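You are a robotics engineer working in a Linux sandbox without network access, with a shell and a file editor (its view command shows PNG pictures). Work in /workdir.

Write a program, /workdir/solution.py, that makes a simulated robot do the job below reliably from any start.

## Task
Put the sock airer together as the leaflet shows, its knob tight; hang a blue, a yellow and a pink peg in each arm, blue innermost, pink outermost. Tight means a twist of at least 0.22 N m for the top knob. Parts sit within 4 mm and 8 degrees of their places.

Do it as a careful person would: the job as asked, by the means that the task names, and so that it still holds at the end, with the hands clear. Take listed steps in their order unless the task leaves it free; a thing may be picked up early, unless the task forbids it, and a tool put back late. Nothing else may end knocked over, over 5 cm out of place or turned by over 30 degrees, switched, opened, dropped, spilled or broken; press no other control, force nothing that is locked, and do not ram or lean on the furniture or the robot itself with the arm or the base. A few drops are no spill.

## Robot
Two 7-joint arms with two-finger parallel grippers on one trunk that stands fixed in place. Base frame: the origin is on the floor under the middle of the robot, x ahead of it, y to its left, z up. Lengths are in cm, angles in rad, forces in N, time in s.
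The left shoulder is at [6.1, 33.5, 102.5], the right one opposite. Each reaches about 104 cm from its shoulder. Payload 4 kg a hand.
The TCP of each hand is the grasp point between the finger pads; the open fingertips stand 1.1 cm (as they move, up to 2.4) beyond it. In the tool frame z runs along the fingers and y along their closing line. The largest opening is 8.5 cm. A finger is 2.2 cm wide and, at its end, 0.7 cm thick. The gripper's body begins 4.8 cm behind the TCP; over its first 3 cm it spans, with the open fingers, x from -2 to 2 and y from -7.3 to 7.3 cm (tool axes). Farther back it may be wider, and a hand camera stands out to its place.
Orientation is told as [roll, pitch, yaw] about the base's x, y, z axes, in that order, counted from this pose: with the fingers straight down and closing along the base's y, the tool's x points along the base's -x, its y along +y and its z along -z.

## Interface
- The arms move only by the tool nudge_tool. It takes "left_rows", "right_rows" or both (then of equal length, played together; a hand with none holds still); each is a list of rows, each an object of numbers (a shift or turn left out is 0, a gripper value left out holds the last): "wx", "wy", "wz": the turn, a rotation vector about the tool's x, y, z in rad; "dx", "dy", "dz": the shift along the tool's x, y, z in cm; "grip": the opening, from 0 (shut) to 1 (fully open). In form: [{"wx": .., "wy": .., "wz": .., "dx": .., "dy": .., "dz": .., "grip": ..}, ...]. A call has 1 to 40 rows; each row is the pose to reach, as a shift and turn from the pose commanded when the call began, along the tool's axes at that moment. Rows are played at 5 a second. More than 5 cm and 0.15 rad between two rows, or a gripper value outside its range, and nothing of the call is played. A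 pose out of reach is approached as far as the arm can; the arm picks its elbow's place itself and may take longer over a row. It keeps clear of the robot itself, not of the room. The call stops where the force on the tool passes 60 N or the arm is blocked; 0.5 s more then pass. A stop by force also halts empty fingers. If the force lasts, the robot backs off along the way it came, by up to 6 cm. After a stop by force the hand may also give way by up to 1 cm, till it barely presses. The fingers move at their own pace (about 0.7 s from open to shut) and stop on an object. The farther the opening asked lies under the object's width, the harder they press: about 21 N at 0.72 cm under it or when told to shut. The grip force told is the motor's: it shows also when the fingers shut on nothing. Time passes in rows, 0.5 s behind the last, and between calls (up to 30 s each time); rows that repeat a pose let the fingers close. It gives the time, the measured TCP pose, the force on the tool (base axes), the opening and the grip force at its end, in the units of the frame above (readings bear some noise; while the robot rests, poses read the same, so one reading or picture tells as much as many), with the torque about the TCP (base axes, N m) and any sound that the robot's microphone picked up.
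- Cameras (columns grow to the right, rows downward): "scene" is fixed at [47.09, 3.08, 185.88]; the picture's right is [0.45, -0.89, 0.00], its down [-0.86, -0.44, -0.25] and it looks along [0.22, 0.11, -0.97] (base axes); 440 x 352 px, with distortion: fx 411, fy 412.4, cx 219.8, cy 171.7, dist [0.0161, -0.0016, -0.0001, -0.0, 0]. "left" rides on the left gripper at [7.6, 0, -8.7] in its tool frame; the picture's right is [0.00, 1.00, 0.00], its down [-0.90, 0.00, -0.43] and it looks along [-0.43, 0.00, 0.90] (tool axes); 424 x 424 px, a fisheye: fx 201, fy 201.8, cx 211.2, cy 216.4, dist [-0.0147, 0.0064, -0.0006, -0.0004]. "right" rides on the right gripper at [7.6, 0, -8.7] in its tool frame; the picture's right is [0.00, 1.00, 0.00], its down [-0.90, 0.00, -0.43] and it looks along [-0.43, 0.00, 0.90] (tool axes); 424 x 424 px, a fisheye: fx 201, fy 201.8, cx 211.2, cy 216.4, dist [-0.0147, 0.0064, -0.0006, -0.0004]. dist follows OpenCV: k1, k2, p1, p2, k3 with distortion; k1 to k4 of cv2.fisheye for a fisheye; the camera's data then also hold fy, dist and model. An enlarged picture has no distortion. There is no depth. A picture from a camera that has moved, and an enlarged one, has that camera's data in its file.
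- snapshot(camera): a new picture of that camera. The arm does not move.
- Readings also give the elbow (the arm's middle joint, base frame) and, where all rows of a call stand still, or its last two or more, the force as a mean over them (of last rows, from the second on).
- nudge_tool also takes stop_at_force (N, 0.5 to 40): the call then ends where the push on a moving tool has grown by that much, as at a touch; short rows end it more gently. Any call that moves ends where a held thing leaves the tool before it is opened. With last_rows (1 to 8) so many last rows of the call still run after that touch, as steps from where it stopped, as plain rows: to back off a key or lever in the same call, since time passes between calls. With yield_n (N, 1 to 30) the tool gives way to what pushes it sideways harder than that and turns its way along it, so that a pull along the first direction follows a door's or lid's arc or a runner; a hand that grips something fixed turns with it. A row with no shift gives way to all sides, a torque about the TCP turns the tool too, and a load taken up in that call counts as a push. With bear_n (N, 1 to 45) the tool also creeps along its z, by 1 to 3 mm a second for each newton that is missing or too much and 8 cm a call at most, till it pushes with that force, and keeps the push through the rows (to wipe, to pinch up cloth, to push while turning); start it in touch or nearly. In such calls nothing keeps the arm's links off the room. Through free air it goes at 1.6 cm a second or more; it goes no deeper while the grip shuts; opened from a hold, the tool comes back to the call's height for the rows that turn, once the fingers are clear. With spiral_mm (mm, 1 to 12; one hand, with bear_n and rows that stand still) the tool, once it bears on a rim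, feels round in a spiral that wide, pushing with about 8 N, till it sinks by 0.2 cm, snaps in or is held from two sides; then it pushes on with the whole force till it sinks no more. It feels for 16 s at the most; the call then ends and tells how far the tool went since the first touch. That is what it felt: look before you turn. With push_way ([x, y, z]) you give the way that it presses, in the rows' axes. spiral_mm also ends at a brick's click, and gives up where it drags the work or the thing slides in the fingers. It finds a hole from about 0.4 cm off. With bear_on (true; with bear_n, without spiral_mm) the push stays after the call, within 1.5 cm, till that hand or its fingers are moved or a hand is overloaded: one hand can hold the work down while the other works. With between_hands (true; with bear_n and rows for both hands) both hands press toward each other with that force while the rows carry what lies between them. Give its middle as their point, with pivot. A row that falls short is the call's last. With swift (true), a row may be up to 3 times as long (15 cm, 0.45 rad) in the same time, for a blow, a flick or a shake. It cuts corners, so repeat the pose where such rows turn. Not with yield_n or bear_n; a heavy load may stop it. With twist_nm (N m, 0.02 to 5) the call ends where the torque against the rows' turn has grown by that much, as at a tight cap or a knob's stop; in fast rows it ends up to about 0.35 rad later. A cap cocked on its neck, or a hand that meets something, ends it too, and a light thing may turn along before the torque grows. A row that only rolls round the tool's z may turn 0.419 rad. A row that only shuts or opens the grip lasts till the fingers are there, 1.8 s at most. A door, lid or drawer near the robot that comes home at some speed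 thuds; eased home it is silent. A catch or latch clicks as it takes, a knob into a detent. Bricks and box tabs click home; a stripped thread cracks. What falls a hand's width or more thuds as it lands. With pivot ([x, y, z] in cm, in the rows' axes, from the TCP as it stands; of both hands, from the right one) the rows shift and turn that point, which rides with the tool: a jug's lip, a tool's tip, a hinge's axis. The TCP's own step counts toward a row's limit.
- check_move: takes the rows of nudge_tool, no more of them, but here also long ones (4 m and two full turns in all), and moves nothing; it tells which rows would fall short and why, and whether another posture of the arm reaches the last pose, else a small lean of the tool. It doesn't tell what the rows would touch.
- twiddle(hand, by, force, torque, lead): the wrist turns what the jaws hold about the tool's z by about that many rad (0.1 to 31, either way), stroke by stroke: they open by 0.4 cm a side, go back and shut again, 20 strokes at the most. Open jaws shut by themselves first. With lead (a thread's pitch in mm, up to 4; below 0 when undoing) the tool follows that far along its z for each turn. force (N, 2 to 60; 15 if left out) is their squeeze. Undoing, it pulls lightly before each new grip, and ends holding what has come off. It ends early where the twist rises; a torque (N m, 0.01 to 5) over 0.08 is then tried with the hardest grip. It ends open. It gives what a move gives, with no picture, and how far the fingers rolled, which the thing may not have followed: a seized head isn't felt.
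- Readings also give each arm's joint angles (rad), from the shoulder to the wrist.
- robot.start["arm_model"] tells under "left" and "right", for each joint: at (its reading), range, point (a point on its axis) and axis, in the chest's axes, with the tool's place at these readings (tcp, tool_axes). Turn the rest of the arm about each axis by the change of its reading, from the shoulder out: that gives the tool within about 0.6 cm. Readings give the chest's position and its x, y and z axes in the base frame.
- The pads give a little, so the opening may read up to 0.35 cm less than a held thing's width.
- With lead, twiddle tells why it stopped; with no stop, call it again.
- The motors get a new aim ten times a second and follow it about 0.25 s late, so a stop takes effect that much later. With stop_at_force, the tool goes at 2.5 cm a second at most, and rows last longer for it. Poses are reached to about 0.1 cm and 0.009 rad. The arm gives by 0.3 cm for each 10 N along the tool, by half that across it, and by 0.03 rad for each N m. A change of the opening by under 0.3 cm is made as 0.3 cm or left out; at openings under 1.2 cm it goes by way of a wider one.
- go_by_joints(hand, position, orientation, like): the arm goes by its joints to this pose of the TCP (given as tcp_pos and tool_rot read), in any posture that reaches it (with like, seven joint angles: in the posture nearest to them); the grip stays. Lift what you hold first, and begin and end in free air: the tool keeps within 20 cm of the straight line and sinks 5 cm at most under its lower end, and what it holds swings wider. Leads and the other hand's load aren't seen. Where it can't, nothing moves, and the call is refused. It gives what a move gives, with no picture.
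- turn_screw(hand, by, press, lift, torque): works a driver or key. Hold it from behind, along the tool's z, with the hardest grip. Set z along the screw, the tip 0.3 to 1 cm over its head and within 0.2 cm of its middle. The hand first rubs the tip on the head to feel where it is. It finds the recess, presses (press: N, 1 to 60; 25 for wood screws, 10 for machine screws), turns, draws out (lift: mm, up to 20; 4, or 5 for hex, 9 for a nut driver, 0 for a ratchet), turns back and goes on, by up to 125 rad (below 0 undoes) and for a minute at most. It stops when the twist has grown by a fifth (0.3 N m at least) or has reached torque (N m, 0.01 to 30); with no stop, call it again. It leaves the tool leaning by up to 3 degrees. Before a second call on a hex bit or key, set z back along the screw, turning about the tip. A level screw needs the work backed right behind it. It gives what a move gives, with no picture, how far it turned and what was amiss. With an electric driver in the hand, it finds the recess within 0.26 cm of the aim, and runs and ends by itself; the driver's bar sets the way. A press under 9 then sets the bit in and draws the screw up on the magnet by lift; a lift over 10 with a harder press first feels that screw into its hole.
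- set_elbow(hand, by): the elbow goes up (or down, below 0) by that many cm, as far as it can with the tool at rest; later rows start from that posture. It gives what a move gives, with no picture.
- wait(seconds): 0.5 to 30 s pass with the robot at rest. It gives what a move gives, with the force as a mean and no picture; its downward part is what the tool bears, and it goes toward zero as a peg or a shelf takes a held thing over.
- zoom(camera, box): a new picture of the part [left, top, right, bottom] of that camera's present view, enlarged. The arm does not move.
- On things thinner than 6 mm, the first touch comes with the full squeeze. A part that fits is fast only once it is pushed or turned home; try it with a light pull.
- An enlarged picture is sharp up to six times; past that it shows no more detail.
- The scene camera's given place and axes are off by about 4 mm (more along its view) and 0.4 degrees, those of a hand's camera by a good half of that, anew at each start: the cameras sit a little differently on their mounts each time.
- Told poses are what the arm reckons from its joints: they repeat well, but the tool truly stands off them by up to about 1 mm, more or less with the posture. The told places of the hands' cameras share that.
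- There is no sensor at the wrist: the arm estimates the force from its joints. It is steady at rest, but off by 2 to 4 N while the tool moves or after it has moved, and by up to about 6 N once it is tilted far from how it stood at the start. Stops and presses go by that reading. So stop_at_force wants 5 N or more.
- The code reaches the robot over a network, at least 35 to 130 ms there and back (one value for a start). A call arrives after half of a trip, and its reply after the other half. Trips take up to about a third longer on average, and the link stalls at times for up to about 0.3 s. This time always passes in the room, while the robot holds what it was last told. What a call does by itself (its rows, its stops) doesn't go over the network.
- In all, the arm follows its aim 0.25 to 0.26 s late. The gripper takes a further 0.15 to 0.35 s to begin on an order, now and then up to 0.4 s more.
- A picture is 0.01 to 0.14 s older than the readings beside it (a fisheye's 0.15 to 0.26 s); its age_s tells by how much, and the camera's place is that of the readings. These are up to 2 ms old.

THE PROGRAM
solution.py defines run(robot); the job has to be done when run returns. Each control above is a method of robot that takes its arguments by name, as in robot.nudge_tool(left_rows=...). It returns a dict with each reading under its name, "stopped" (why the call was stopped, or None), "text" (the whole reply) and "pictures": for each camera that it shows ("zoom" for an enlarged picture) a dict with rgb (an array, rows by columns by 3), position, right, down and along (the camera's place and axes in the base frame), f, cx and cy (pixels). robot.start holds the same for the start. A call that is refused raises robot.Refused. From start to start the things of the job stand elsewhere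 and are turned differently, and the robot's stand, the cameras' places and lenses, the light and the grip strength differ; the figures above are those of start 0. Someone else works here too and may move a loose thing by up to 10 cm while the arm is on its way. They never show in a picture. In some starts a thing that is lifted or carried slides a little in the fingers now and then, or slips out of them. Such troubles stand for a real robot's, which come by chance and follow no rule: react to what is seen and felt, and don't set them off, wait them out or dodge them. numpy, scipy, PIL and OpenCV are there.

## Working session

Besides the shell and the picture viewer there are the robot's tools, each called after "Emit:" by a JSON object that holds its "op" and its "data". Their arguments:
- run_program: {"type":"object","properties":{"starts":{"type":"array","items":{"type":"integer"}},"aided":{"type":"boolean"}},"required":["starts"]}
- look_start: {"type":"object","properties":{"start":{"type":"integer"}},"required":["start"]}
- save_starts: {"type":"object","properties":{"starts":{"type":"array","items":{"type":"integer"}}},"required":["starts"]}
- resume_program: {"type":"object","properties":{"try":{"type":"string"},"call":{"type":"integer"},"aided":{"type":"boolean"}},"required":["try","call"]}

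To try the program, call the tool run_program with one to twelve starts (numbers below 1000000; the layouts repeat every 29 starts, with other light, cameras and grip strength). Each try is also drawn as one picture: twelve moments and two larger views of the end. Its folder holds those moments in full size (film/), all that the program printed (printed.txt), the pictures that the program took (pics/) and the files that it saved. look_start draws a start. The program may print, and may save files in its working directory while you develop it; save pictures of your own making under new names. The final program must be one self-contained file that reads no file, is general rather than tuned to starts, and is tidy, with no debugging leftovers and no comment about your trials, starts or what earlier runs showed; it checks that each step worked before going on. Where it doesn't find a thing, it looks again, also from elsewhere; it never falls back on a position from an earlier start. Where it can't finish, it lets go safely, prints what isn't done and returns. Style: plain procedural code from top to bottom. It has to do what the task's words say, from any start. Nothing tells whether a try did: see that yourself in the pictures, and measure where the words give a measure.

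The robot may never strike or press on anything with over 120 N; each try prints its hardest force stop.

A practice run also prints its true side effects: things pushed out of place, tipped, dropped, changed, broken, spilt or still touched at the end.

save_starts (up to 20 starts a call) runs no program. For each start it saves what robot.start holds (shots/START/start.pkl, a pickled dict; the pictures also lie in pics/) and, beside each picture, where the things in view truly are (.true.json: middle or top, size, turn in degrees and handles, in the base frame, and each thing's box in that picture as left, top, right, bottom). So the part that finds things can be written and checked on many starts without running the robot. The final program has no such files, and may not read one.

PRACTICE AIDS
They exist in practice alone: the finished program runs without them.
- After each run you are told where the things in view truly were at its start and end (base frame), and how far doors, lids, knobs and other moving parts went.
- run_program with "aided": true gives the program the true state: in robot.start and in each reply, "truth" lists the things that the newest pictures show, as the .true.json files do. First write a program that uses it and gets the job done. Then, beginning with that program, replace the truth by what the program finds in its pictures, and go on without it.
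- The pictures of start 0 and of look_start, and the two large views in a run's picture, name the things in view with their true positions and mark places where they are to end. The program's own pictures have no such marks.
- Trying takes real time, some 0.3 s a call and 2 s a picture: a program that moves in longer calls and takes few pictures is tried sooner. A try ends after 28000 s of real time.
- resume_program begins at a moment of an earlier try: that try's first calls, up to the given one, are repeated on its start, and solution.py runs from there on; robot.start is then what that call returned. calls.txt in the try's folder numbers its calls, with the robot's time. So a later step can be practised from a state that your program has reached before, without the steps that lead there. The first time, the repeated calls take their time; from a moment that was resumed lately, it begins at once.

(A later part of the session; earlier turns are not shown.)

View /workdir/pics/a.png

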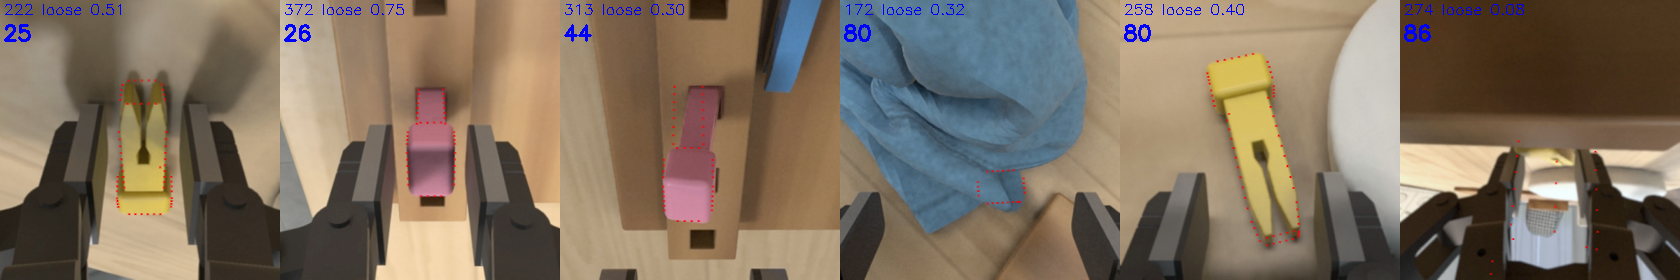

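```bash
cd /workdir; wc src/*; cat src/00_head* src/30_robot* src/70_act*
```

```text
   164    743   5424 src/00_head.py
    47    292   2141 src/10_models.py
   115    903   6460 src/12_parts.py
   171   1211   9130 src/20_fit.py
   280   1585  12694 src/30_robot.py
   333   2053  16576 src/40_survey.py
   305   2414  17692 src/50_plan.py
   230   1380  10702 src/60_move.py
   470   2538  20711 src/70_act.py
  2115  13119 101530 total
"""Builds the sock airer: post, hub, four arms, knob, then the blue, yellow and pink pegs.

Parts are found by colour in the scene camera and measured by fitting their edges in the
hand cameras. Lengths are in cm; a pose is a 4 x 4 matrix in the base frame.
"""
import collections
import itertools

import cv2
import numpy as np
from scipy.spatial.transform import Rotation

HANDS = ("left", "right")
OTHER = {"left": "right", "right": "left"}
X, Y, Z = np.eye(3)
DOWN = np.diag([-1.0, 1.0, -1.0])
DEG = np.pi / 180
NO_BOXES = np.zeros((0, 15))

SIDE = {"left": 1, "right": -1}
SHOULDER = {hand: np.array([6.1, 33.5 * SIDE[hand], 102.5]) for hand in HANDS}
UPPER_ARM, FOREARM, WRIST_TO_TOOL = 42.1, 31.4, 30.95
STRETCH = 71.3
GIVE = 0.08  # how far the arm yields to each newton
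FULL_OPENING = 8.5
TABLE = 72.0
BOARD = TABLE + 0.9
ARMS_TOP = TABLE + 18.7

# What is known of the robot and of the things on the table.
state = {}
Match = collections.namedtuple("Match", "evidence share pose")


class Setback(Exception):
    """A step did not work; the caller looks again and tries anew."""


# ---------------------------------------------------------------- geometry

def unit(v):
    v = np.asarray(v, float)
    return v / (np.linalg.norm(v, axis=-1, keepdims=True) + 1e-12)


def length(v):
    return np.linalg.norm(v, axis=-1)


def turn(vector):
    return cv2.Rodrigues(np.asarray(vector, float))[0]


def turn_vector(rotation):
    return Rotation.from_matrix(rotation).as_rotvec()


def turn_onto(a, b):
    """The shortest turn, as a vector, that takes direction a to direction b."""
    axis = np.cross(a, b)
    return unit(axis) * np.arctan2(length(axis), a @ b)


def pose(position=(0, 0, 0), rotation=np.eye(3)):
    result = np.eye(4)
    result[:3, :3] = rotation
    result[:3, 3] = position
    return result


def spin(angle):
    return pose(rotation=turn(Z * angle))


def inverse(poses):
    return np.linalg.inv(poses)


def shifted(poses, offset):
    result = np.array(poses)
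    result[..., :3, 3] += offset
    return result


def apply(frame, points):
    return np.asarray(points, float) @ frame[:3, :3].T + frame[:3, 3]


def turned_about(frame, vector, where):
    """A pose, turned about a frame's origin by a vector in that frame's axes."""
    return frame @ pose(rotation=turn(vector)) @ inverse(frame) @ where


def blend(a, b, share):
    rotation = a[:3, :3] @ turn(share * turn_vector(a[:3, :3].T @ b[:3, :3]))
    return pose(a[:3, 3] + share * (b[:3, 3] - a[:3, 3]), rotation)


def apart(a, b):
    """Distance and angle between two poses."""
    cosine = (np.trace(a[:3, :3].T @ b[:3, :3]) - 1) / 2
    return length(a[:3, 3] - b[:3, 3]), np.arccos(np.clip(cosine, -1, 1))


def boxes(*spans):
    """Boxes from (x0, x1, y0, y1, z0, z1); each is a row of middle, half sizes and axes."""
    spans = np.array(spans, float).reshape(-1, 3, 2)
    half = np.abs(spans[..., 1] - spans[..., 0]) / 2
    return np.c_[spans.mean(2), half, np.tile(np.eye(3).ravel(), (len(spans), 1))]


def placed(frames, solids):
    """The boxes moved into a frame, or into each of several."""
    frames = np.reshape(frames, (-1, 4, 4))
    turns = frames[:, :3, :3].transpose(0, 2, 1)
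    middles = solids[:, :3] @ turns + frames[:, None, :3, 3]
    axes = solids[:, 6:].reshape(-1, 3) @ turns
    return np.c_[middles.reshape(-1, 3), np.tile(solids[:, 3:6], (len(frames), 1)), axes.reshape(-1, 9)]


def grown(solids, margin):
    return np.c_[solids[:, :3], solids[:, 3:6] + margin, solids[:, 6:]]


def corners(solids):
    signs = np.array(list(itertools.product((-1, 1), repeat=3)))
    return solids[:, None, :3] + (signs * solids[:, None, 3:6]) @ solids[:, 6:].reshape(-1, 3, 3)


def gaps(first, second, enough):
    """For each of the first boxes, its least gap to the second ones; below 0 where they overlap."""
    if len(first) > 2000:
        return np.concatenate([gaps(some, second, enough) for some in np.array_split(first, len(first) // 1000)])
    offsets = first[None, :, :3] - second[:, None, :3]
    local = offsets @ second[:, 6:].reshape(-1, 3, 3).transpose(0, 2, 1)
    rough = length(np.maximum(np.abs(local) - second[:, None, 3:6], 0)) - length(first[:, 3:6])
    j, i = np.nonzero(rough < enough)
    a, b = first[i, 6:].reshape(-1, 3, 3), second[j, 6:].reshape(-1, 3, 3)
    axes = np.concatenate([a, b, unit(np.cross(a[:, :, None], b[:, None]).reshape(-1, 9, 3))], 1)
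    spaces = np.abs(axes @ offsets[j, i, :, None])
    spaces -= np.abs(axes @ a.transpose(0, 2, 1)) @ first[i, 3:6, None]
    spaces -= np.abs(axes @ b.transpose(0, 2, 1)) @ second[j, 3:6, None]
    result = np.full(len(first), float(enough))
    np.minimum.at(result, i, np.where(length(axes) > 0.5, spaces[..., 0], -np.inf).max(1))
    return result


def clearance(first, second, enough=4.0):
    return gaps(first, second, enough).min(initial=enough)


def hidden(points, eye, solids):
    """Which of the points have a box between them and the eye."""
    if not len(solids) or not len(points):
        return np.zeros(len(points), bool)
    axes = solids[:, 6:].reshape(-1, 3, 3).transpose(0, 2, 1)
    start = (points[None] - solids[:, None, :3]) @ axes
    way = (eye - points)[None] @ axes + 1e-9
    reach = solids[:, None, 3:6] / np.abs(way)
    enter = (-start / way - reach).max(2)
    leave = (-start / way + reach).min(2)
    return ((enter < leave) & (leave > 0) & (enter < 1)).any(0)


# ---------------------------------------------------------------- the robot

def call(name, **arguments):
    try:
        reply = getattr(state["robot"], name)(**arguments)
    except state["robot"].Refused as refusal:
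        raise Setback(f"the robot refused: {refusal}") from refusal
    if "left_tcp_pos" in reply:
        state["reading"] = reply
    return reply


def reading(hand, name):
    return np.array(state["reading"][f"{hand}_{name}"], float)


def tool(hand):
    rotation = Rotation.from_euler("xyz", reading(hand, "tool_rot")).as_matrix()
    return pose(reading(hand, "tcp_pos"), rotation @ DOWN)


def posture(hand, poses):
    """With the elbow up: the span from shoulder to wrist, the wrist's bend, its downward part, and its roll."""
    wrist = wrist_of(hand, poses)
    span = length(wrist)
    across = unit(np.cross(wrist, Z))
    cosine = np.clip((span ** 2 + FOREARM ** 2 - UPPER_ARM ** 2) / (2 * span * FOREARM), -1, 1)[..., None]
    forearm = cosine * unit(wrist) - np.sqrt(1 - cosine ** 2) * np.cross(across, unit(wrist))
    local = np.stack([np.cross(across, forearm), across, forearm], -2) @ poses[..., :3, :3]
    twist = np.arctan2(local[..., 1, 0] - local[..., 0, 1], local[..., 0, 0] + local[..., 1, 1])
    swivel = np.arctan2(-local[..., 1, 2], np.abs(local[..., 0, 2]) + 0.2)
    roll = (twist - swivel + np.pi) % (2 * np.pi) - np.pi
    return span, np.arccos(np.clip(local[..., 2, 2], -1, 1)), -local[..., 0, 2], roll


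def strain(hand, poses):
    """How awkward tool poses are for the arm; infinite where they are out of its reach."""
    span, bend, downward, roll = posture(hand, poses)
    cost = (np.maximum(span - 64, 0) / 7) ** 2 + (roll / 2.5) ** 4 + (np.maximum(bend - 1.6, 0) / 0.35) ** 2
    cost = cost + 1.5 * np.clip((0.4 - downward) / 0.4, 0, 1) * np.clip((1.2 - bend) / 0.8, 0, 1)
    # An upper arm that stands upright may flip over backward.
    cost = cost + (np.maximum(FOREARM + 7 - length(wrist_of(hand, poses) - UPPER_ARM * Z), 0) / 4) ** 2
    return np.where((span < STRETCH) & (span > 31) & (bend < 1.95) & (np.abs(roll) < 2.85), cost, np.inf)


def wrist_of(hand, poses):
    return poses[..., :3, 3] - WRIST_TO_TOOL * poses[..., :3, 2] - SHOULDER[hand]


def drawn_in(hand, goal):
    """The pose, shifted toward the shoulder as far as the arm's length asks."""
    wrist = wrist_of(hand, goal)
    excess = length(wrist[:2]) - np.sqrt(STRETCH ** 2 - 1 - wrist[2] ** 2)
    return shifted(goal, -max(excess, 0) * unit(wrist * (1, 1, 0)))


def sweep(hand, start, goal, long_way=False):
    """Closely spaced poses that take the wrist round the shoulder; the tool may roll the long way."""
    wrists = [wrist_of(hand, end) for end in (start, goal)]
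    headings = [np.arctan2(wrist[1], wrist[0]) for wrist in wrists]
    first, last = (turn(-Z * heading) @ end[:3, :3] for heading, end in zip(headings, (start, goal)))
    swing = turn_onto(first[:, 2], last[:, 2])
    roll = turn_vector((turn(swing) @ first).T @ last)[2]
    if long_way:
        roll -= np.copysign(2 * np.pi, roll)
    turning = np.hypot(length(swing), roll) + abs(headings[1] - headings[0])
    path = []
    for share in np.linspace(0, 1, int(max(apart(start, goal)[0], turning / 0.033)) + 2):
        heading, radius, height = np.array([headings, [length(wrist[:2]) for wrist in wrists],
                                            [start[2, 3], goal[2, 3]]]) @ (1 - share, share)
        rotation = turn(Z * heading) @ turn(share * swing) @ first @ turn(share * roll * Z)
        position = SHOULDER[hand] + turn(Z * heading) @ X * radius + WRIST_TO_TOOL * rotation[:, 2]
        path.append(drawn_in(hand, pose([*position[:2], height], rotation)))
    return [start] + path[1:-1] + [goal]


def thinned(path):
    """As few of the poses as the limits on a row allow."""
    kept = [path[0]]
    for here, following in zip(path[1:], path[2:]):
        distance, angle = apart(kept[-1], following)
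        if distance > 4.1 or angle > 0.135:
            kept.append(here)
    return kept[1:] + [path[-1]]


def steps(start, goal, step):
    distance, angle = apart(start, goal)
    count = int(max(distance / step, angle / 0.1)) + 1
    return [blend(start, goal, (k + 1) / count) for k in range(count)]


def rows_for(hand, path):
    moves = [inverse(state["aim"][hand]) @ goal for goal in path]
    values = [np.r_[turn_vector(move[:3, :3]), move[:3, 3]].tolist() for move in moves]
    return {f"{hand}_rows": [dict(zip(("wx", "wy", "wz", "dx", "dy", "dz"), row)) for row in values]}


def follow(hand, path, **options):
    """Plays the poses; tells whether the tool got to the last one. A lost load is a setback."""
    while path:
        part = list(itertools.takewhile(lambda goal: apart(state["aim"][hand], goal)[1] < 2.8, path[:40]))
        path = path[len(part):]
        stopped = call("nudge_tool", **rows_for(hand, part), **options)["stopped"]
        distance, angle = apart(part[-1], tool(hand))
        leeway = 1 + GIVE * options.get("stop_at_force", 0)
        arrived = not stopped and distance < leeway and angle < 0.08 * leeway
        state["aim"][hand] = part[-1] if arrived else tool(hand)
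        check_load(hand)
        if not arrived:
            return False
    return True


def check_load(hand):
    """Keeps track of a held part."""
    load = state["load"][hand]
    if load:
        load["part"]["pose"] = tool(hand) @ load["hold"]
    if load and reading(hand, "opening") < load["width"] - 0.6:
        state["load"][hand] = None
        lose(load["part"])
        raise Setback(f"the {load['part']['name']} left the {hand} hand")


def glide(hand, path):
    """Follows poses through free air and comes to rest."""
    if not follow(hand, path + path[-1:] * 3):
        raise Setback(f"the {hand} hand did not get where it was sent")
    distance, angle = apart(state["aim"][hand], tool(hand))
    share = 1.0 if distance > 0.13 or angle > 0.01 else 0.3
    state["aim"][hand] = blend(state["aim"][hand], tool(hand), share)


def slide(hand, goal, step=2.5):
    glide(hand, steps(state["aim"][hand], goal, step))


def press(hand, goal, force, step=0.4):
    """Moves straight toward a pose until the push has grown by force, and then eases off."""
    if follow(hand, steps(state["aim"][hand], goal, step) + [goal], stop_at_force=force):
        if apart(goal, tool(hand))[0] > 0.25:
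            follow(hand, [tool(hand)] * 2)


def grip(hand, opening):
    if abs(reading(hand, "opening") - opening) > 0.25:
        call("nudge_tool", **{f"{hand}_rows": [{"grip": float(np.clip(opening / FULL_OPENING, 0, 1))}]})


def told_pose(picture):
    axes = np.array([picture["right"], picture["down"], picture["along"]]).T
    return pose(picture["position"], Rotation.from_matrix(axes).as_matrix())


def camera_pose(camera):
    told = state["mount"][camera] if camera == "scene" else tool(camera) @ state["mount"][camera]
    return told @ state["correction"][camera]


def zoom_box(camera, rays):
    """The part of the camera's own picture that holds the rays, or None."""
    lens = state["lens"][camera]
    angles = np.arctan2(length(rays[:, :2]), rays[:, 2])
    radii = angles if lens.get("model") == "fisheye" else np.tan(np.minimum(angles, 1.3))
    pixels = lens["f"] * radii[:, None] * unit(rays[:, :2]) + (lens["cx"], lens["cy"])
    low = np.maximum(np.floor(pixels.min(0)) - 1, 0)
    high = np.minimum(np.ceil(pixels.max(0)) + 2, lens["rgb"].shape[1::-1])
    return [int(v) for v in (*low, *high)] if (high - low).min() >= 12 else None


def enlargement(camera, to_rays, columns, rows):
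    """Those columns and rows of a view, from one enlarged picture; not a number where it shows nothing."""
    size = columns[1] - columns[0], rows[1] - rows[0]
    box = zoom_box(camera, np.array([(u, v, 1) for u in np.linspace(*columns, 3)
                                     for v in np.linspace(*rows, 3)]) @ to_rays.T)
    if not box:
        return np.full((size[1], size[0], 3), np.nan)
    picture = call("zoom", camera=camera, box=box)["pictures"]["zoom"]
    lens = np.c_[picture["f"] * X, picture["f"] * Y, [picture["cx"], picture["cy"], 1]]
    warp = lens @ to_rays @ np.c_[X, Y, [columns[0], rows[0], 1]]
    return cv2.warpPerspective(picture["rgb"].astype(np.float32), warp, size, borderValue=(np.nan,) * 3,
                               flags=cv2.INTER_LINEAR | cv2.WARP_INVERSE_MAP)


def look(camera, centre, radius, scale=None):
    """A view round a point, from one enlargement.

    With a scale, in pixels to the cm, it is put together from several, and faces straight down where it can.
    """
    size = 400 if scale is None else int(2 * radius * scale)
    eye = camera_pose(camera)
    sight = centre - eye[:3, 3]
    along = -Z if scale and unit(sight)[2] < -0.75 else unit(sight)
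    tilt = pose(rotation=turn(turn_onto(Z, along @ eye[:3, :3])))
    f = size / (2 * radius) * (sight @ along)
    view = {"pose": eye @ tilt, "f": f, "centre": np.zeros(2), "camera": camera, "point": centre,
            "blockers": NO_BOXES}
    view["centre"] = size / 2 - project(view, centre)
    to_rays = tilt[:3, :3] @ inverse(np.c_[f * X, f * Y, [*view["centre"], 1]])
    canvas = np.full((size, size, 3), (150, 125, 95), np.float32)
< truncated lines 377-584 >
..."arm": 12, "blue peg": 17, "yellow peg": 17, "pink peg": 14}
SECURE = {"post": 1.2, "hub": 1.3, "arm": 0.9, "knob": 1.08, "peg": 3.5}
MOUTH = {"post": 3 * Z, "hub": 0.5 * Z, "arm": TENON * X - 0.4 * Z, "knob": 1.4 * Z, "peg": -1.4 * Z}
# Where the fingertips may press on each kind of part, and how far apart.
CROWNS = {"post": (17.9 * Z, 0.0), "hub": (1.1 * Z, 3.0), "arm": (TENON * X + 0.4 * Z, 0.0), "peg": (0 * Z, 0.0)}
HOME = 0.35
TIGHT = 0.3


def place_foot(seat, foot):
    """Slides the foot, which is too heavy for a stretched arm to lift, to where both hands reach the airer well."""
    site = building_site(foot)
    site = min((site @ spin(k * np.pi / 2) for k in range(4)), key=lambda one: apart(one, foot["pose"])[1])
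    distance, angle = apart(site, foot["pose"])
    if distance > 1 or angle > 0.1:
        hand = take(foot, site)
        start, goal = state["aim"][hand], site @ inverse(state["load"][hand]["hold"])
        eased = [shifted(one, 0.6 * Z) for one in [start] * 3 + steps(start, goal, 1.0)]
        follow(hand, eased + steps(eased[-1], goal, 0.25) + [goal])
        foot.update(pose=pose([*foot["pose"][:2, 3], TABLE], levelled("foot", foot["pose"])[:3, :3]), status="loose")
        let_go(hand)
        measure_loose(hand, foot)
    foot["status"] = "fitted"
    seat.update(part=foot, done=True)


def vantage(hand, part, seat, over):
    """Of some tool poses near this one, that from which the camera sees most round the seat's mouth."""
    model, pieces = host_shape(seat)
    mouth = apply(seat_pose(seat), MOUTH[part["kind"]])
    others, solids = solids_of(present_but(part, *pieces), "core"), obstacles()

    def merit(offset):
        where = shifted(over, offset)
        eye = where @ state["mount"][hand]
        glance = turn_onto(Z, unit(apply(inverse(eye), mouth)))
        screens = placed(where, np.r_[finger_screens(reading(hand, "opening")), body_of(hand)[14:]])
        view = blank_view(eye @ pose(rotation=turn(glance)), np.r_[others, grown(screens, 0.15)])
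        points, *_, lengths = visible_edges(model, pieces[0]["pose"], view)
        shown = np.log(lengths @ np.exp(-(length(apply(pieces[0]["pose"], points) - mouth) / 5) ** 2) + 0.01)
        room = clearance(placed(where, body_of(hand)), solids, 1.0)
        trouble = 0.1 * length(offset) + 0.1 * strain(hand, where) + exposure(where)
        return shown + 2 * room - trouble - 5 * max(length(glance) - 0.7, 0)

    offsets = [rise * Z + radius * turn(Z * k * np.pi / 6) @ X
               for rise in (0, 2.5) for radius in (0, 2.5, 5, 7.5, 10) for k in range(12 if radius else 1)]
    return shifted(over, max(offsets, key=merit))


def height_held(part, seat):
    """How far a held part is above its place."""
    mouth = MOUTH[part["kind"]]
    return apply(part["pose"], mouth)[2] - apply(seat_pose(seat), mouth)[2]


def askew(part, seat):
    """Whether a part leans too much to be in its seat; a peg's lean can't be told once its shank is hidden."""
    return part["kind"] != "peg" and part["pose"][:3, 2] @ seat_pose(seat)[:3, 2] < np.cos(8 * DEG)


def push(part, seat, force, farthest=np.inf):
    """Pushes a held part down toward its place, and looks whether it has shifted in the fingers."""
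    hand, depth = holder_of(part), min(max(height_held(part, seat), 0) + 0.3 + GIVE * force, farthest)
    press(hand, shifted(state["aim"][hand], -depth * Z), force, max(depth / 38, 0.2))
    measure_load(hand, part, may_swing=part["kind"] != "peg")


def work_in(part, seat):
    """Pushes a part home that has found its way in; where it sticks, rocks it and keeps each lean that helps."""
    hand, force = holder_of(part), PUSH[part["name"]]
    mouth, began = seat_pose(seat) @ pose(MOUTH[part["kind"]]), tool(hand)[:3, 3]
    push(part, seat, force)
    for count, lean in enumerate(angle * axis for angle in (0.035, 0.07) for axis in (Y, X, -X, -Y)):
        before = height_held(part, seat)
        if not HOME < before < ENTRY[part["kind"]] - 0.35 or askew(part, seat):
            return
        drift = (tool(hand)[:3, 3] - began) * (1, 1, 0)
        aim = shifted(state["aim"][hand], -unit(drift) * max(length(drift) - 0.8, 0))
        follow(hand, [turned_about(mouth, lean, aim)] * 2)
        push(part, seat, force + 0.5 * count)
        if height_held(part, seat) > max(before - 0.2, HOME):
            follow(hand, [turned_about(mouth, -lean, state["aim"][hand])] * 2)


def comes_free(part, seat):
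    """Lifts a held part a little and tells whether its host stays behind; if not, sets both down again."""
    hand, (model, pieces) = holder_of(part), host_shape(seat)
    slide(hand, shifted(state["aim"][hand], 1.4 * Z), 0.4)
    view = screened(close_up(hand, pieces[0]), *pieces)
    layers = layers_for(pieces[0], view)
    stayed, lifted = (locate(model, [shifted(pieces[0]["pose"], z * Z)], view, layers, 0.2, BUILT) for z in (0, 1.2))
    free = lifted.share < max(stayed.share + 0.05, SEEN)
    if not free:
        push(part, seat, PUSH[part["name"]])
    return free


def push_in(part, seat, position, misses):
    """Brings a held part over its seat and pushes it in; after misses it aims a little aside."""
    hand, kind = holder_of(part), part["kind"]

    def tool_at(height):
        return shifted(like_poses(kind, seat_pose(seat))[position], height * Z) @ inverse(state["load"][hand]["hold"])

    travel(hand, vantage(hand, part, seat, tool_at(ENTRY[kind] + 1.3)))
    measure_host(hand, seat)
    (inspect if misses else measure_load)(hand, part)
    if apart(tool_at(0), tool(hand))[1] > 0.25:
        return False
    if apart(tool_at(ENTRY[kind] + 1.3), tool(hand))[0] > 3:
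        travel(hand, tool_at(ENTRY[kind] + 1.3))
        measure_load(hand, part)
    aside = 0.08 * np.sqrt(misses) * turn(2.4 * misses * Z) @ X
    settle(hand, shifted(tool_at(ENTRY[kind] + 0.5), aside))
    over = state["aim"][hand]
    # An arm that lands on the rim swings between the pads before the push is felt, so it goes only a short way.
    push(part, seat, TOUCH, 1.25 if kind == "arm" else np.inf)
    if -0.7 < height_held(part, seat) < ENTRY[kind] - (0.18 if kind == "peg" else 0.33) and not askew(part, seat):
        if kind != "knob" and height_held(part, seat) > 0.15:
            work_in(part, seat)
        if (height_held(part, seat) < SECURE[kind] and not askew(part, seat)) or not comes_free(part, seat):
            return True
    slide(hand, shifted(over, 0.9 * Z), 0.4)
    return False


def fit_held(part, seat):
    """Gets a held part into its seat, passing it from hand to hand if need be."""
    misses = 0
    for _ in range(9):
        hand = holder_of(part)
        so_far = np.array([[0 if one == hand else np.inf] for one in HANDS])
        way = best_way(part, seat_pose(seat), present_grasp(part), so_far)
        if way["meeting"] is not None:
            hand_over(part, way)
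        elif way["position"] is None:
            break
        elif push_in(part, seat, way["position"], misses):
            part.update(status="fitted", host=seat["host"]["part"])
            seat["part"] = part
            let_go(hand)
            return hand
        else:
            misses += 1
    put_down(part)
    raise Setback(f"the {part['name']} has to be taken anew")


def tamp(part, seat):
    """Presses on a part with the fingertips, and tells by touch how far it stands above its place."""
    kind = part["kind"]
    crown, opening = CROWNS[kind]
    ways = [fan(crown, turn(Z * angle * DEG) @ X, -Z, opening, [0.0], 30, room=0) for angle in range(0, 180, 30)]
    table = grasp_table(kind, sum(ways, []))
    costs = stance_costs(table, seat_pose(seat), obstacles(part), table["seating"], 5)
    side, best = np.unravel_index(costs.argmin(), costs.shape)
    hand, way, force = HANDS[side], table["poses"][best], 1.25 * PUSH[part["name"]]
    park(OTHER[hand])
    travel(hand, drawn_in(hand, shifted(seat_pose(seat) @ way, (SECURE[kind] + 2.5) * Z)))
    grip(hand, 6.0)
    measure_host(hand, seat)
    grip(hand, opening)
    home = seat_pose(seat) @ way
    settle(hand, shifted(home, (SECURE[kind] + 1) * Z))
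    over = state["aim"][hand]
    press(hand, shifted(home, -(0.3 + GIVE * force) * Z), force, 0.2)
    rise = tool(hand)[2, 3] - home[2, 3]
    slide(hand, over, 1.0)
    return rise


def check_home(hand, part, seat):
    """Makes sure that a part sits all the way down; hand is that which has just let it go, if any."""
    if hand and height_held(part, seat) < HOME and height_in_seat(hand, part, seat) < 0.9:
        return
    rise = tamp(part, seat)
    if rise < -0.7:
        lose(part)
    if not -0.7 <= rise <= HOME:
        raise Setback(f"the {part['name']} is not in its place")


def on_knob(hand, knob):
    """The upright tool pose that holds the knob's flanks, with the wrist wound back."""
    point = knob["pose"][:3, 3] + Z * (0.4 + fingertip(4.05))
    return facing(point, heading_of(hand, point)) @ spin(-1.8)


def roll(hand, angle, count, **options):
    """Rolls the tool; tells whether the twist rose to that of a tight knob."""
    rows = [{"wz": angle * (k + 1) / count} for k in range(count)]
    stopped = call("nudge_tool", **{f"{hand}_rows": rows}, twist_nm=TIGHT, **options)["stopped"]
    return "torque" in (stopped or "")


def tighten(knob, seat):
    """Screws the knob down until a slow turn meets the twist wanted."""
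    hand = min(HANDS, key=lambda one: strain(one, shifted(on_knob(one, knob), 2 * Z)))
    park(OTHER[hand])
    for _ in range(8):
        grip(hand, 6.0)
        travel(hand, drawn_in(hand, shifted(on_knob(hand, knob), 3.5 * Z)))
        rise = height_in_seat(hand, knob, seat)
        if np.isinf(rise):
            not_found(knob)
        knob["pose"] = seat_pose(seat) @ pose(rise * Z)
        settle(hand, shifted(on_knob(hand, knob), 2 * Z))
        settle(hand, on_knob(hand, knob))
        grip(hand, 0)
        if rise > 0.55:
            roll(hand, 3.6, 24, bear_n=8)
        resisted = "twist" in (call("twiddle", hand=hand, by=31, lead=1.25, torque=TIGHT)["stopped"] or "")
        if resisted:
            grip(hand, 0)
        tight = resisted and roll(hand, 0.6, 30)
        let_go(hand)
        slide(hand, state["aim"][hand] @ spin(-0.6 * SIDE[hand] * reading(hand, "joint angles")[6]))
        if tight and height_in_seat(hand, knob, seat) < HOME:
            return
    raise Setback("the knob is not tight")


def do_step(seats):
    """Fills one of several like seats, and checks it."""
    name = seats[0]["name"]
    parts = things("held") or [thing for thing in things("loose") if thing["name"] == name]
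    hand, seat = None, next((seat for seat in seats if seat["part"]), None)
    if not seat and not parts:
        raise Setback(f"no {name} is to be seen")
    if name == "foot":
        return place_foot(seats[0], parts[0])
    if not seat:
        part = parts[0]
        if part["status"] == "loose":
            part, part["seat"] = next_pair(parts, seats)
            pick_up(part, seat_pose(part["seat"]))
        seat = part["seat"]
        hand = fit_held(part, seat)
    if name == "knob":
        tighten(seat["part"], seat)
    else:
        check_home(hand, seat["part"], seat)
    seat["part"]["pose"], seat["done"] = seat_pose(seat), True


# ---------------------------------------------------------------- the job

LEEWAYS = (0.0, 0.06, -0.05)


def look_around(name, attempt):
    """Takes the hands out of the way and surveys the table; a missing part is also sought from nearby."""
    leeway = LEEWAYS[(attempt - 1) % len(LEEWAYS)]
    for hand in HANDS:
        if state["load"][hand]:
            travel(hand, viewpoint(hand, apply(bench_frame(), (-28 * SIDE[hand], 10, 0))))
        else:
            park(hand, (85 - 25 * (attempt % 2 == 0)) * DEG)
    survey(look("scene", table_middle(), 70, 14), leeway)
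    for hand, x, y in itertools.product(HANDS, (28, 8), (8, 26)):
        if missing(name) and not things("held"):
            overlook(hand, apply(bench_frame(), (-x * SIDE[hand], y, 0)), leeway)


def get_ready():
    """Finds all things and makes the three cameras agree."""
    list_things()
    for hand in HANDS:
        if not swing_over(hand, rest_pose(hand)):
            glide(hand, thinned(sweep(hand, state["aim"][hand], rest_pose(hand))))
    scene = look("scene", table_middle(), 70, 14)
    balance(scene, 0.4)
    for leeway in (0, -0.04, 0.04, -0.08, 0.08, -0.12):
        seek(missing("board"), scene, leeway)
        if not missing("board"):
            break
    else:
        raise Setback("the boards with the parts are not to be seen")
    survey(scene)
    boards = sorted(things("loose", kind="board"), key=lambda board: (inverse(bench_frame()) @ board["pose"])[0, 3])
    for hand, board in zip(HANDS, boards):
        if not any(align_by_fingers(hand, apply(board["pose"], spot)) for spot in ((0, 14, 0), (0, 24, 0), (12, 20, 0))):
            raise Setback(f"the {hand} camera does not show its fingers")
        overlook(hand, apply(board["pose"], (0, 12, 0)))
    model = joined([(SHAPES["board"], board["pose"]) for board in boards])
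    align(scene, model, np.eye(4), 2.0, (0.6, 0.6, 1.0, 0.01, 0.01, 0.01))
    for post in things("loose", kind="post"):
        if post["standing"]:
            add_thing("stand", "brown", post["pose"], "fixed")
    if not things("missing"):
        state["first view"] = {**scene, "parts": grown(solids_of(things("loose")), 2.0)}


def undone():
    return [seat for seat in state["seats"] if not seat["done"]]


def build():
    """Fills the seats in their order, looking again after each setback."""
    in_a_row, in_all = 0, 0
    while undone() and in_a_row < 8 and in_all < 40:
        name = undone()[0]["name"]
        try:
            for part in things("held"):
                if part["name"] != name or in_a_row % 3 == 0:
                    put_down(part)
            if in_a_row:
                look_around(name, in_a_row)
            do_step([seat for seat in undone() if seat["name"] == name])
            in_a_row = 0
        except Setback as trouble:
            print(f"Trying again: {trouble}.")
            in_a_row, in_all = in_a_row + 1, in_all + 1


def clear_away():
    """Lays down what is still held, and takes the hands away from the airer."""
    for part in things("held"):
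        put_down(part)
    for hand in HANDS:
        park(hand)


def succeeds(stage):
    for _ in range(3):
        try:
            stage()
            return True
        except Setback as trouble:
            print(f"Trying again: {trouble}.")
    return False


def run(robot):
    wake(robot)
    state["grasps"] = {kind: grasp_table(kind, grasp_list(kind)) for kind in SYMMETRY}
    state["seats"] = list_seats()
    if succeeds(get_ready):
        build()
        succeeds(clear_away)
    left_over = [seat["name"] for seat in undone()]
    print("Not done: " + ", ".join(left_over) if left_over else "The sock airer is complete.")
```

```bash
cd /workdir; sed -n '205,280p' src/30_robot.py; sed -n '1,135p' src/70_act.py
```

```text
        fresh = enlargement(camera, to_rays, columns, rows)
        seen = np.isfinite(fresh[..., 0])
        if seen.any():
            patch = canvas[slice(*rows), slice(*columns)]
            exposure = np.median((patch[seen] + 1) / (fresh[seen] + 1), 0) if count else 1
            patch[seen] = fresh[seen] * exposure
    view["rgb"] = cv2.GaussianBlur(canvas, (0, 0), 0.7) * state["gains"][camera]
    return view


def wake(robot):
    state.clear()
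    state.update(robot=robot, reading=robot.start, lens={}, mount={}, correction={}, gains={})
    state.update(aim={hand: tool(hand) for hand in HANDS}, load=dict.fromkeys(HANDS))
    for camera in ("scene",) + HANDS:
        picture = robot.start["pictures"].get(camera) or call("snapshot", camera=camera)["pictures"][camera]
        base = np.eye(4) if camera == "scene" else tool(camera)
        state["lens"][camera] = picture
        state["mount"][camera] = inverse(base) @ told_pose(picture)
        state["correction"][camera] = np.eye(4)
        state["gains"][camera] = np.ones(3, np.float32)


def facing(position, heading, lean=0.0):
    """A tool pose with the camera on the side of heading, and the fingers leaning that way."""
    return pose(position, turn(Z * (heading + np.pi)) @ turn(Y * lean) @ DOWN)


def heading_of(hand, point):
    return np.arctan2(point[1] - SHOULDER[hand][1], point[0] - SHOULDER[hand][0])


def plain_joints(hand, goal):
    """Roughly the joint angles that reach a pose with the elbow up and the wrist unwound."""
    wrist, (span, bend, downward, roll) = wrist_of(hand, goal), posture(hand, goal)
    elbow = np.arccos(np.clip((span ** 2 - UPPER_ARM ** 2 - FOREARM ** 2) / (2 * UPPER_ARM * FOREARM), -1, 1))
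    lift = np.arccos(wrist[2] / span) - np.arcsin(FOREARM * np.sin(elbow) / span)
    return np.array([-SIDE[hand] * np.arctan2(wrist[1], wrist[0]), lift, 0, elbow,
                     0, np.copysign(bend, downward + 0.1), SIDE[hand] * roll])


def is_contorted(hand):
    off = np.abs(reading(hand, "joint angles") - plain_joints(hand, tool(hand)))
    return (off[::2] > (1.5, 1.5, 2.3, 2.3)).any()


def swing_over(hand, goal):
    """Goes to a pose by the joints, into the plain posture; tells whether the tool got there."""
    angles = Rotation.from_matrix(goal[:3, :3] @ DOWN).as_euler("xyz")
    try:
        call("go_by_joints", hand=hand, position=goal[:3, 3].tolist(), orientation=angles.tolist(),
             like=plain_joints(hand, goal).tolist())
    except Setback:
        return False
    call("wait", seconds=0.5)
    state["aim"][hand] = tool(hand)
    check_load(hand)
    distance, angle = apart(goal, tool(hand))
    return distance < 0.8 and angle < 0.05


def table_middle():
    eye = camera_pose("scene")
    return eye[:3, 3] + eye[:3, 2] * (TABLE - eye[2, 3]) / eye[2, 2]


def rest_pose(hand, outward=85 * DEG):
    heading = heading_of(hand, table_middle()) + SIDE[hand] * outward
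    return facing(SHOULDER[hand] + turn(Z * heading) @ (38, 0, 4), heading)


def viewpoint(hand, point):
    """A pose from which the hand's camera overlooks the table round a point."""
    return drawn_in(hand, facing([*point[:2], 98], heading_of(hand, point), 28 * DEG))


# ---------------------------------------------------------------- taking and passing parts

def holder_of(part):
    return next(hand for hand, load in state["load"].items() if load and load["part"] is part)


def squared(kind, hold, way, width):
    """How a part lies in the tool's frame once the pads have pressed it flat and to the middle."""
    closing = hold[1, :3]
    face = np.sign(closing) * (np.abs(closing) == np.abs(closing).max())
    if (kind == "knob" and width > 3) or (kind == "arm" and width > 2):
        face = unit(closing * ((1, 1, 0) if kind == "knob" else (0, 1, 1)))
    hold = turned_about(pose((fingertip(width) - 0.7) * Z), turn_onto(hold[:3, :3] @ face, Y), hold)
    return shifted(hold, -apply(hold @ way, (fingertip(width) - 0.7) * Z)[1] * Y)


def inspect(hand, part):
    measure_load(hand, part)
    if part["kind"] == "arm":
        measure_tenon(hand, part)


def let_go(hand, room=FINGER_ROOM, distance=4.0):
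    state["load"][hand] = None
    grip(hand, reading(hand, "opening") + room)
    state["aim"][hand] = tool(hand)
    withdraw(hand, distance)


def close_on(hand, part, grasp, measure):
    """From just before a grasp, goes in, makes sure that the part is still there, and shuts the fingers."""
    table = state["grasps"][part["kind"]]
    way, width = table["poses"][grasp], table["widths"][grasp]
    try:
        settle(hand, part["pose"] @ way @ pose(-3.5 * Z))
        press(hand, state["aim"][hand] @ pose(3.5 * Z), 8)
        measure(hand, part)
        distance, angle = apart(part["pose"] @ way, tool(hand))
        if distance > 0.6 or angle > 0.25:
            raise Setback(f"the {hand} hand did not get round the {part['name']}")
        grip(hand, 0)
        if abs(reading(hand, "opening") - width + 0.1) > 0.45:
            grip(hand, max(width, reading(hand, "opening")) + FINGER_ROOM)
            raise Setback(f"the {hand} hand did not get hold of the {part['name']}")
    except Setback:
        part["shunned"] += 4.0 * (np.abs(table["poses"] - way).max((1, 2)) < 0.7)
        withdraw(hand, 6)
        raise
    hold = squared(part["kind"], inverse(tool(hand)) @ part["pose"], way, width)
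    state["load"][hand] = {"part": part, "width": width, "hold": hold}
    part["status"] = "held"


def take(part, where):
    """Takes hold of a loose part by a grasp from which it can be brought to that pose, and tells by which hand."""
    kind, table = part["kind"], state["grasps"][part["kind"]]
    for _ in range(3):
        planned, way = part["pose"], best_way(part, where, table, picking_costs(part))
        if not np.isfinite(way["cost"]):
            overlook(min(HANDS, key=lambda one: length(planned[:3, 3] - SHOULDER[one])), planned[:3, 3])
            raise Setback(f"no hand can take the {part['name']}")
        hand, grasp = way["hand"], way["grasp"]
        park(OTHER[hand])
        travel(hand, drawn_in(hand, planned @ table["poses"][grasp] @ HOVER))
        grip(hand, table["openings"][grasp])
        measure_loose(hand, part)
        distance, angle = apart(planned, part["pose"])
        if distance < 0.4 and angle < 0.1:
            break
    close_on(hand, part, grasp, measure_loose)
    return hand


def pick_up(part, where):
    hand = take(part, where)
    if part["kind"] in HOLDERS and part["pose"][2, 2] > 0.9:
        slide(hand, drawn_in(hand, shifted(state["aim"][hand], 2.8 * Z)), 0.4)
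    else:
        withdraw(hand, 2.2, 0.4)
    inspect(hand, part)


def present_grasp(part):
    """The grasp by which a part is held, as a table of one."""
    load = state["load"][holder_of(part)]
    return grasp_table(part["kind"], [(inverse(load["hold"]), load["width"], load["width"] + FINGER_ROOM, 0.0)])


def hand_over(part, way):
    giver = holder_of(part)
    taker, table = OTHER[giver], state["grasps"][part["kind"]]
    travel(giver, way["meeting"] @ inverse(state["load"][giver]["hold"]))
    measure_load(giver, part)
    grip(taker, table["openings"][way["taken"]])
    travel(taker, part["pose"] @ table["poses"][way["taken"]] @ HOVER)
    measure_load(taker, part)
    close_on(taker, part, way["taken"], measure_load)
    let_go(giver, distance=7.0)
    park(giver)
    inspect(taker, part)


def put_down(part):
    """Lowers a held part onto a free spot of a board, as flat as may be, and lets it go."""
    hand, solids = holder_of(part), obstacles(part)
    body, middle = body_of(hand), state["load"][hand]["hold"] @ pose(SHAPES[part["kind"]]["middle"])
    turns = [facing(0 * Z, heading * DEG, lean * DEG) @ spin(roll * DEG)
             for heading in range(0, 360, 30) for lean in (0, 25, 50) for roll in range(0, 360 if lean else 1, 90)]
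    turns = np.array([shifted(one, Z * (BOARD - corners(placed(one, body))[..., 2].min())) for one in turns])
    poses = np.concatenate([shifted(turns, apply(board["pose"], (x, y, 0)) * (1, 1, 0))
                            for board in state["things"][:2] for x in range(-9, 10, 3) for y in range(9, 25, 3)])
    costs = strain(hand, poses) + (poses @ middle)[:, 2, 3] + poses[:, 2, 2]
    likely = np.argsort(costs)[:1500]
    upright = solids[corners(solids)[..., 2].max(1) > BOARD + 0.1]
    room = gaps(placed(poses[likely], body), upright, 4.0).reshape(len(likely), -1).min(1)
    best = poses[likely[np.argmin(costs[likely] + 0.6 * (4 - room) ** 2)]]
    park(OTHER[hand])
    travel(hand, shifted(best, 3 * Z))
    press(hand, shifted(best, -1.2 * Z), 6, 0.2)
    lose(part)
    let_go(hand, 3.0)


# ---------------------------------------------------------------- fitting parts

TOUCH = 7
# For each kind of part: the push that takes it home, the height above home under which it stays in
# by itself, and the point of it that ends where it first met its host.
PUSH = {"post": 14, "hub": 24, "arm": 12, "blue peg": 17, "yellow peg": 17, "pink peg": 14}
SECURE = {"post": 1.2, "hub": 1.3, "arm": 0.9, "knob": 1.08, "peg": 3.5}
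MOUTH = {"post": 3 * Z, "hub": 0.5 * Z, "arm": TENON * X - 0.4 * Z, "knob": 1.4 * Z, "peg": -1.4 * Z}
# Where the fingertips may press on each kind of part, and how far apart.
CROWNS = {"post": (17.9 * Z, 0.0), "hub": (1.1 * Z, 3.0), "arm": (TENON * X + 0.4 * Z, 0.0), "peg": (0 * Z, 0.0)}
HOME = 0.35
TIGHT = 0.3
```

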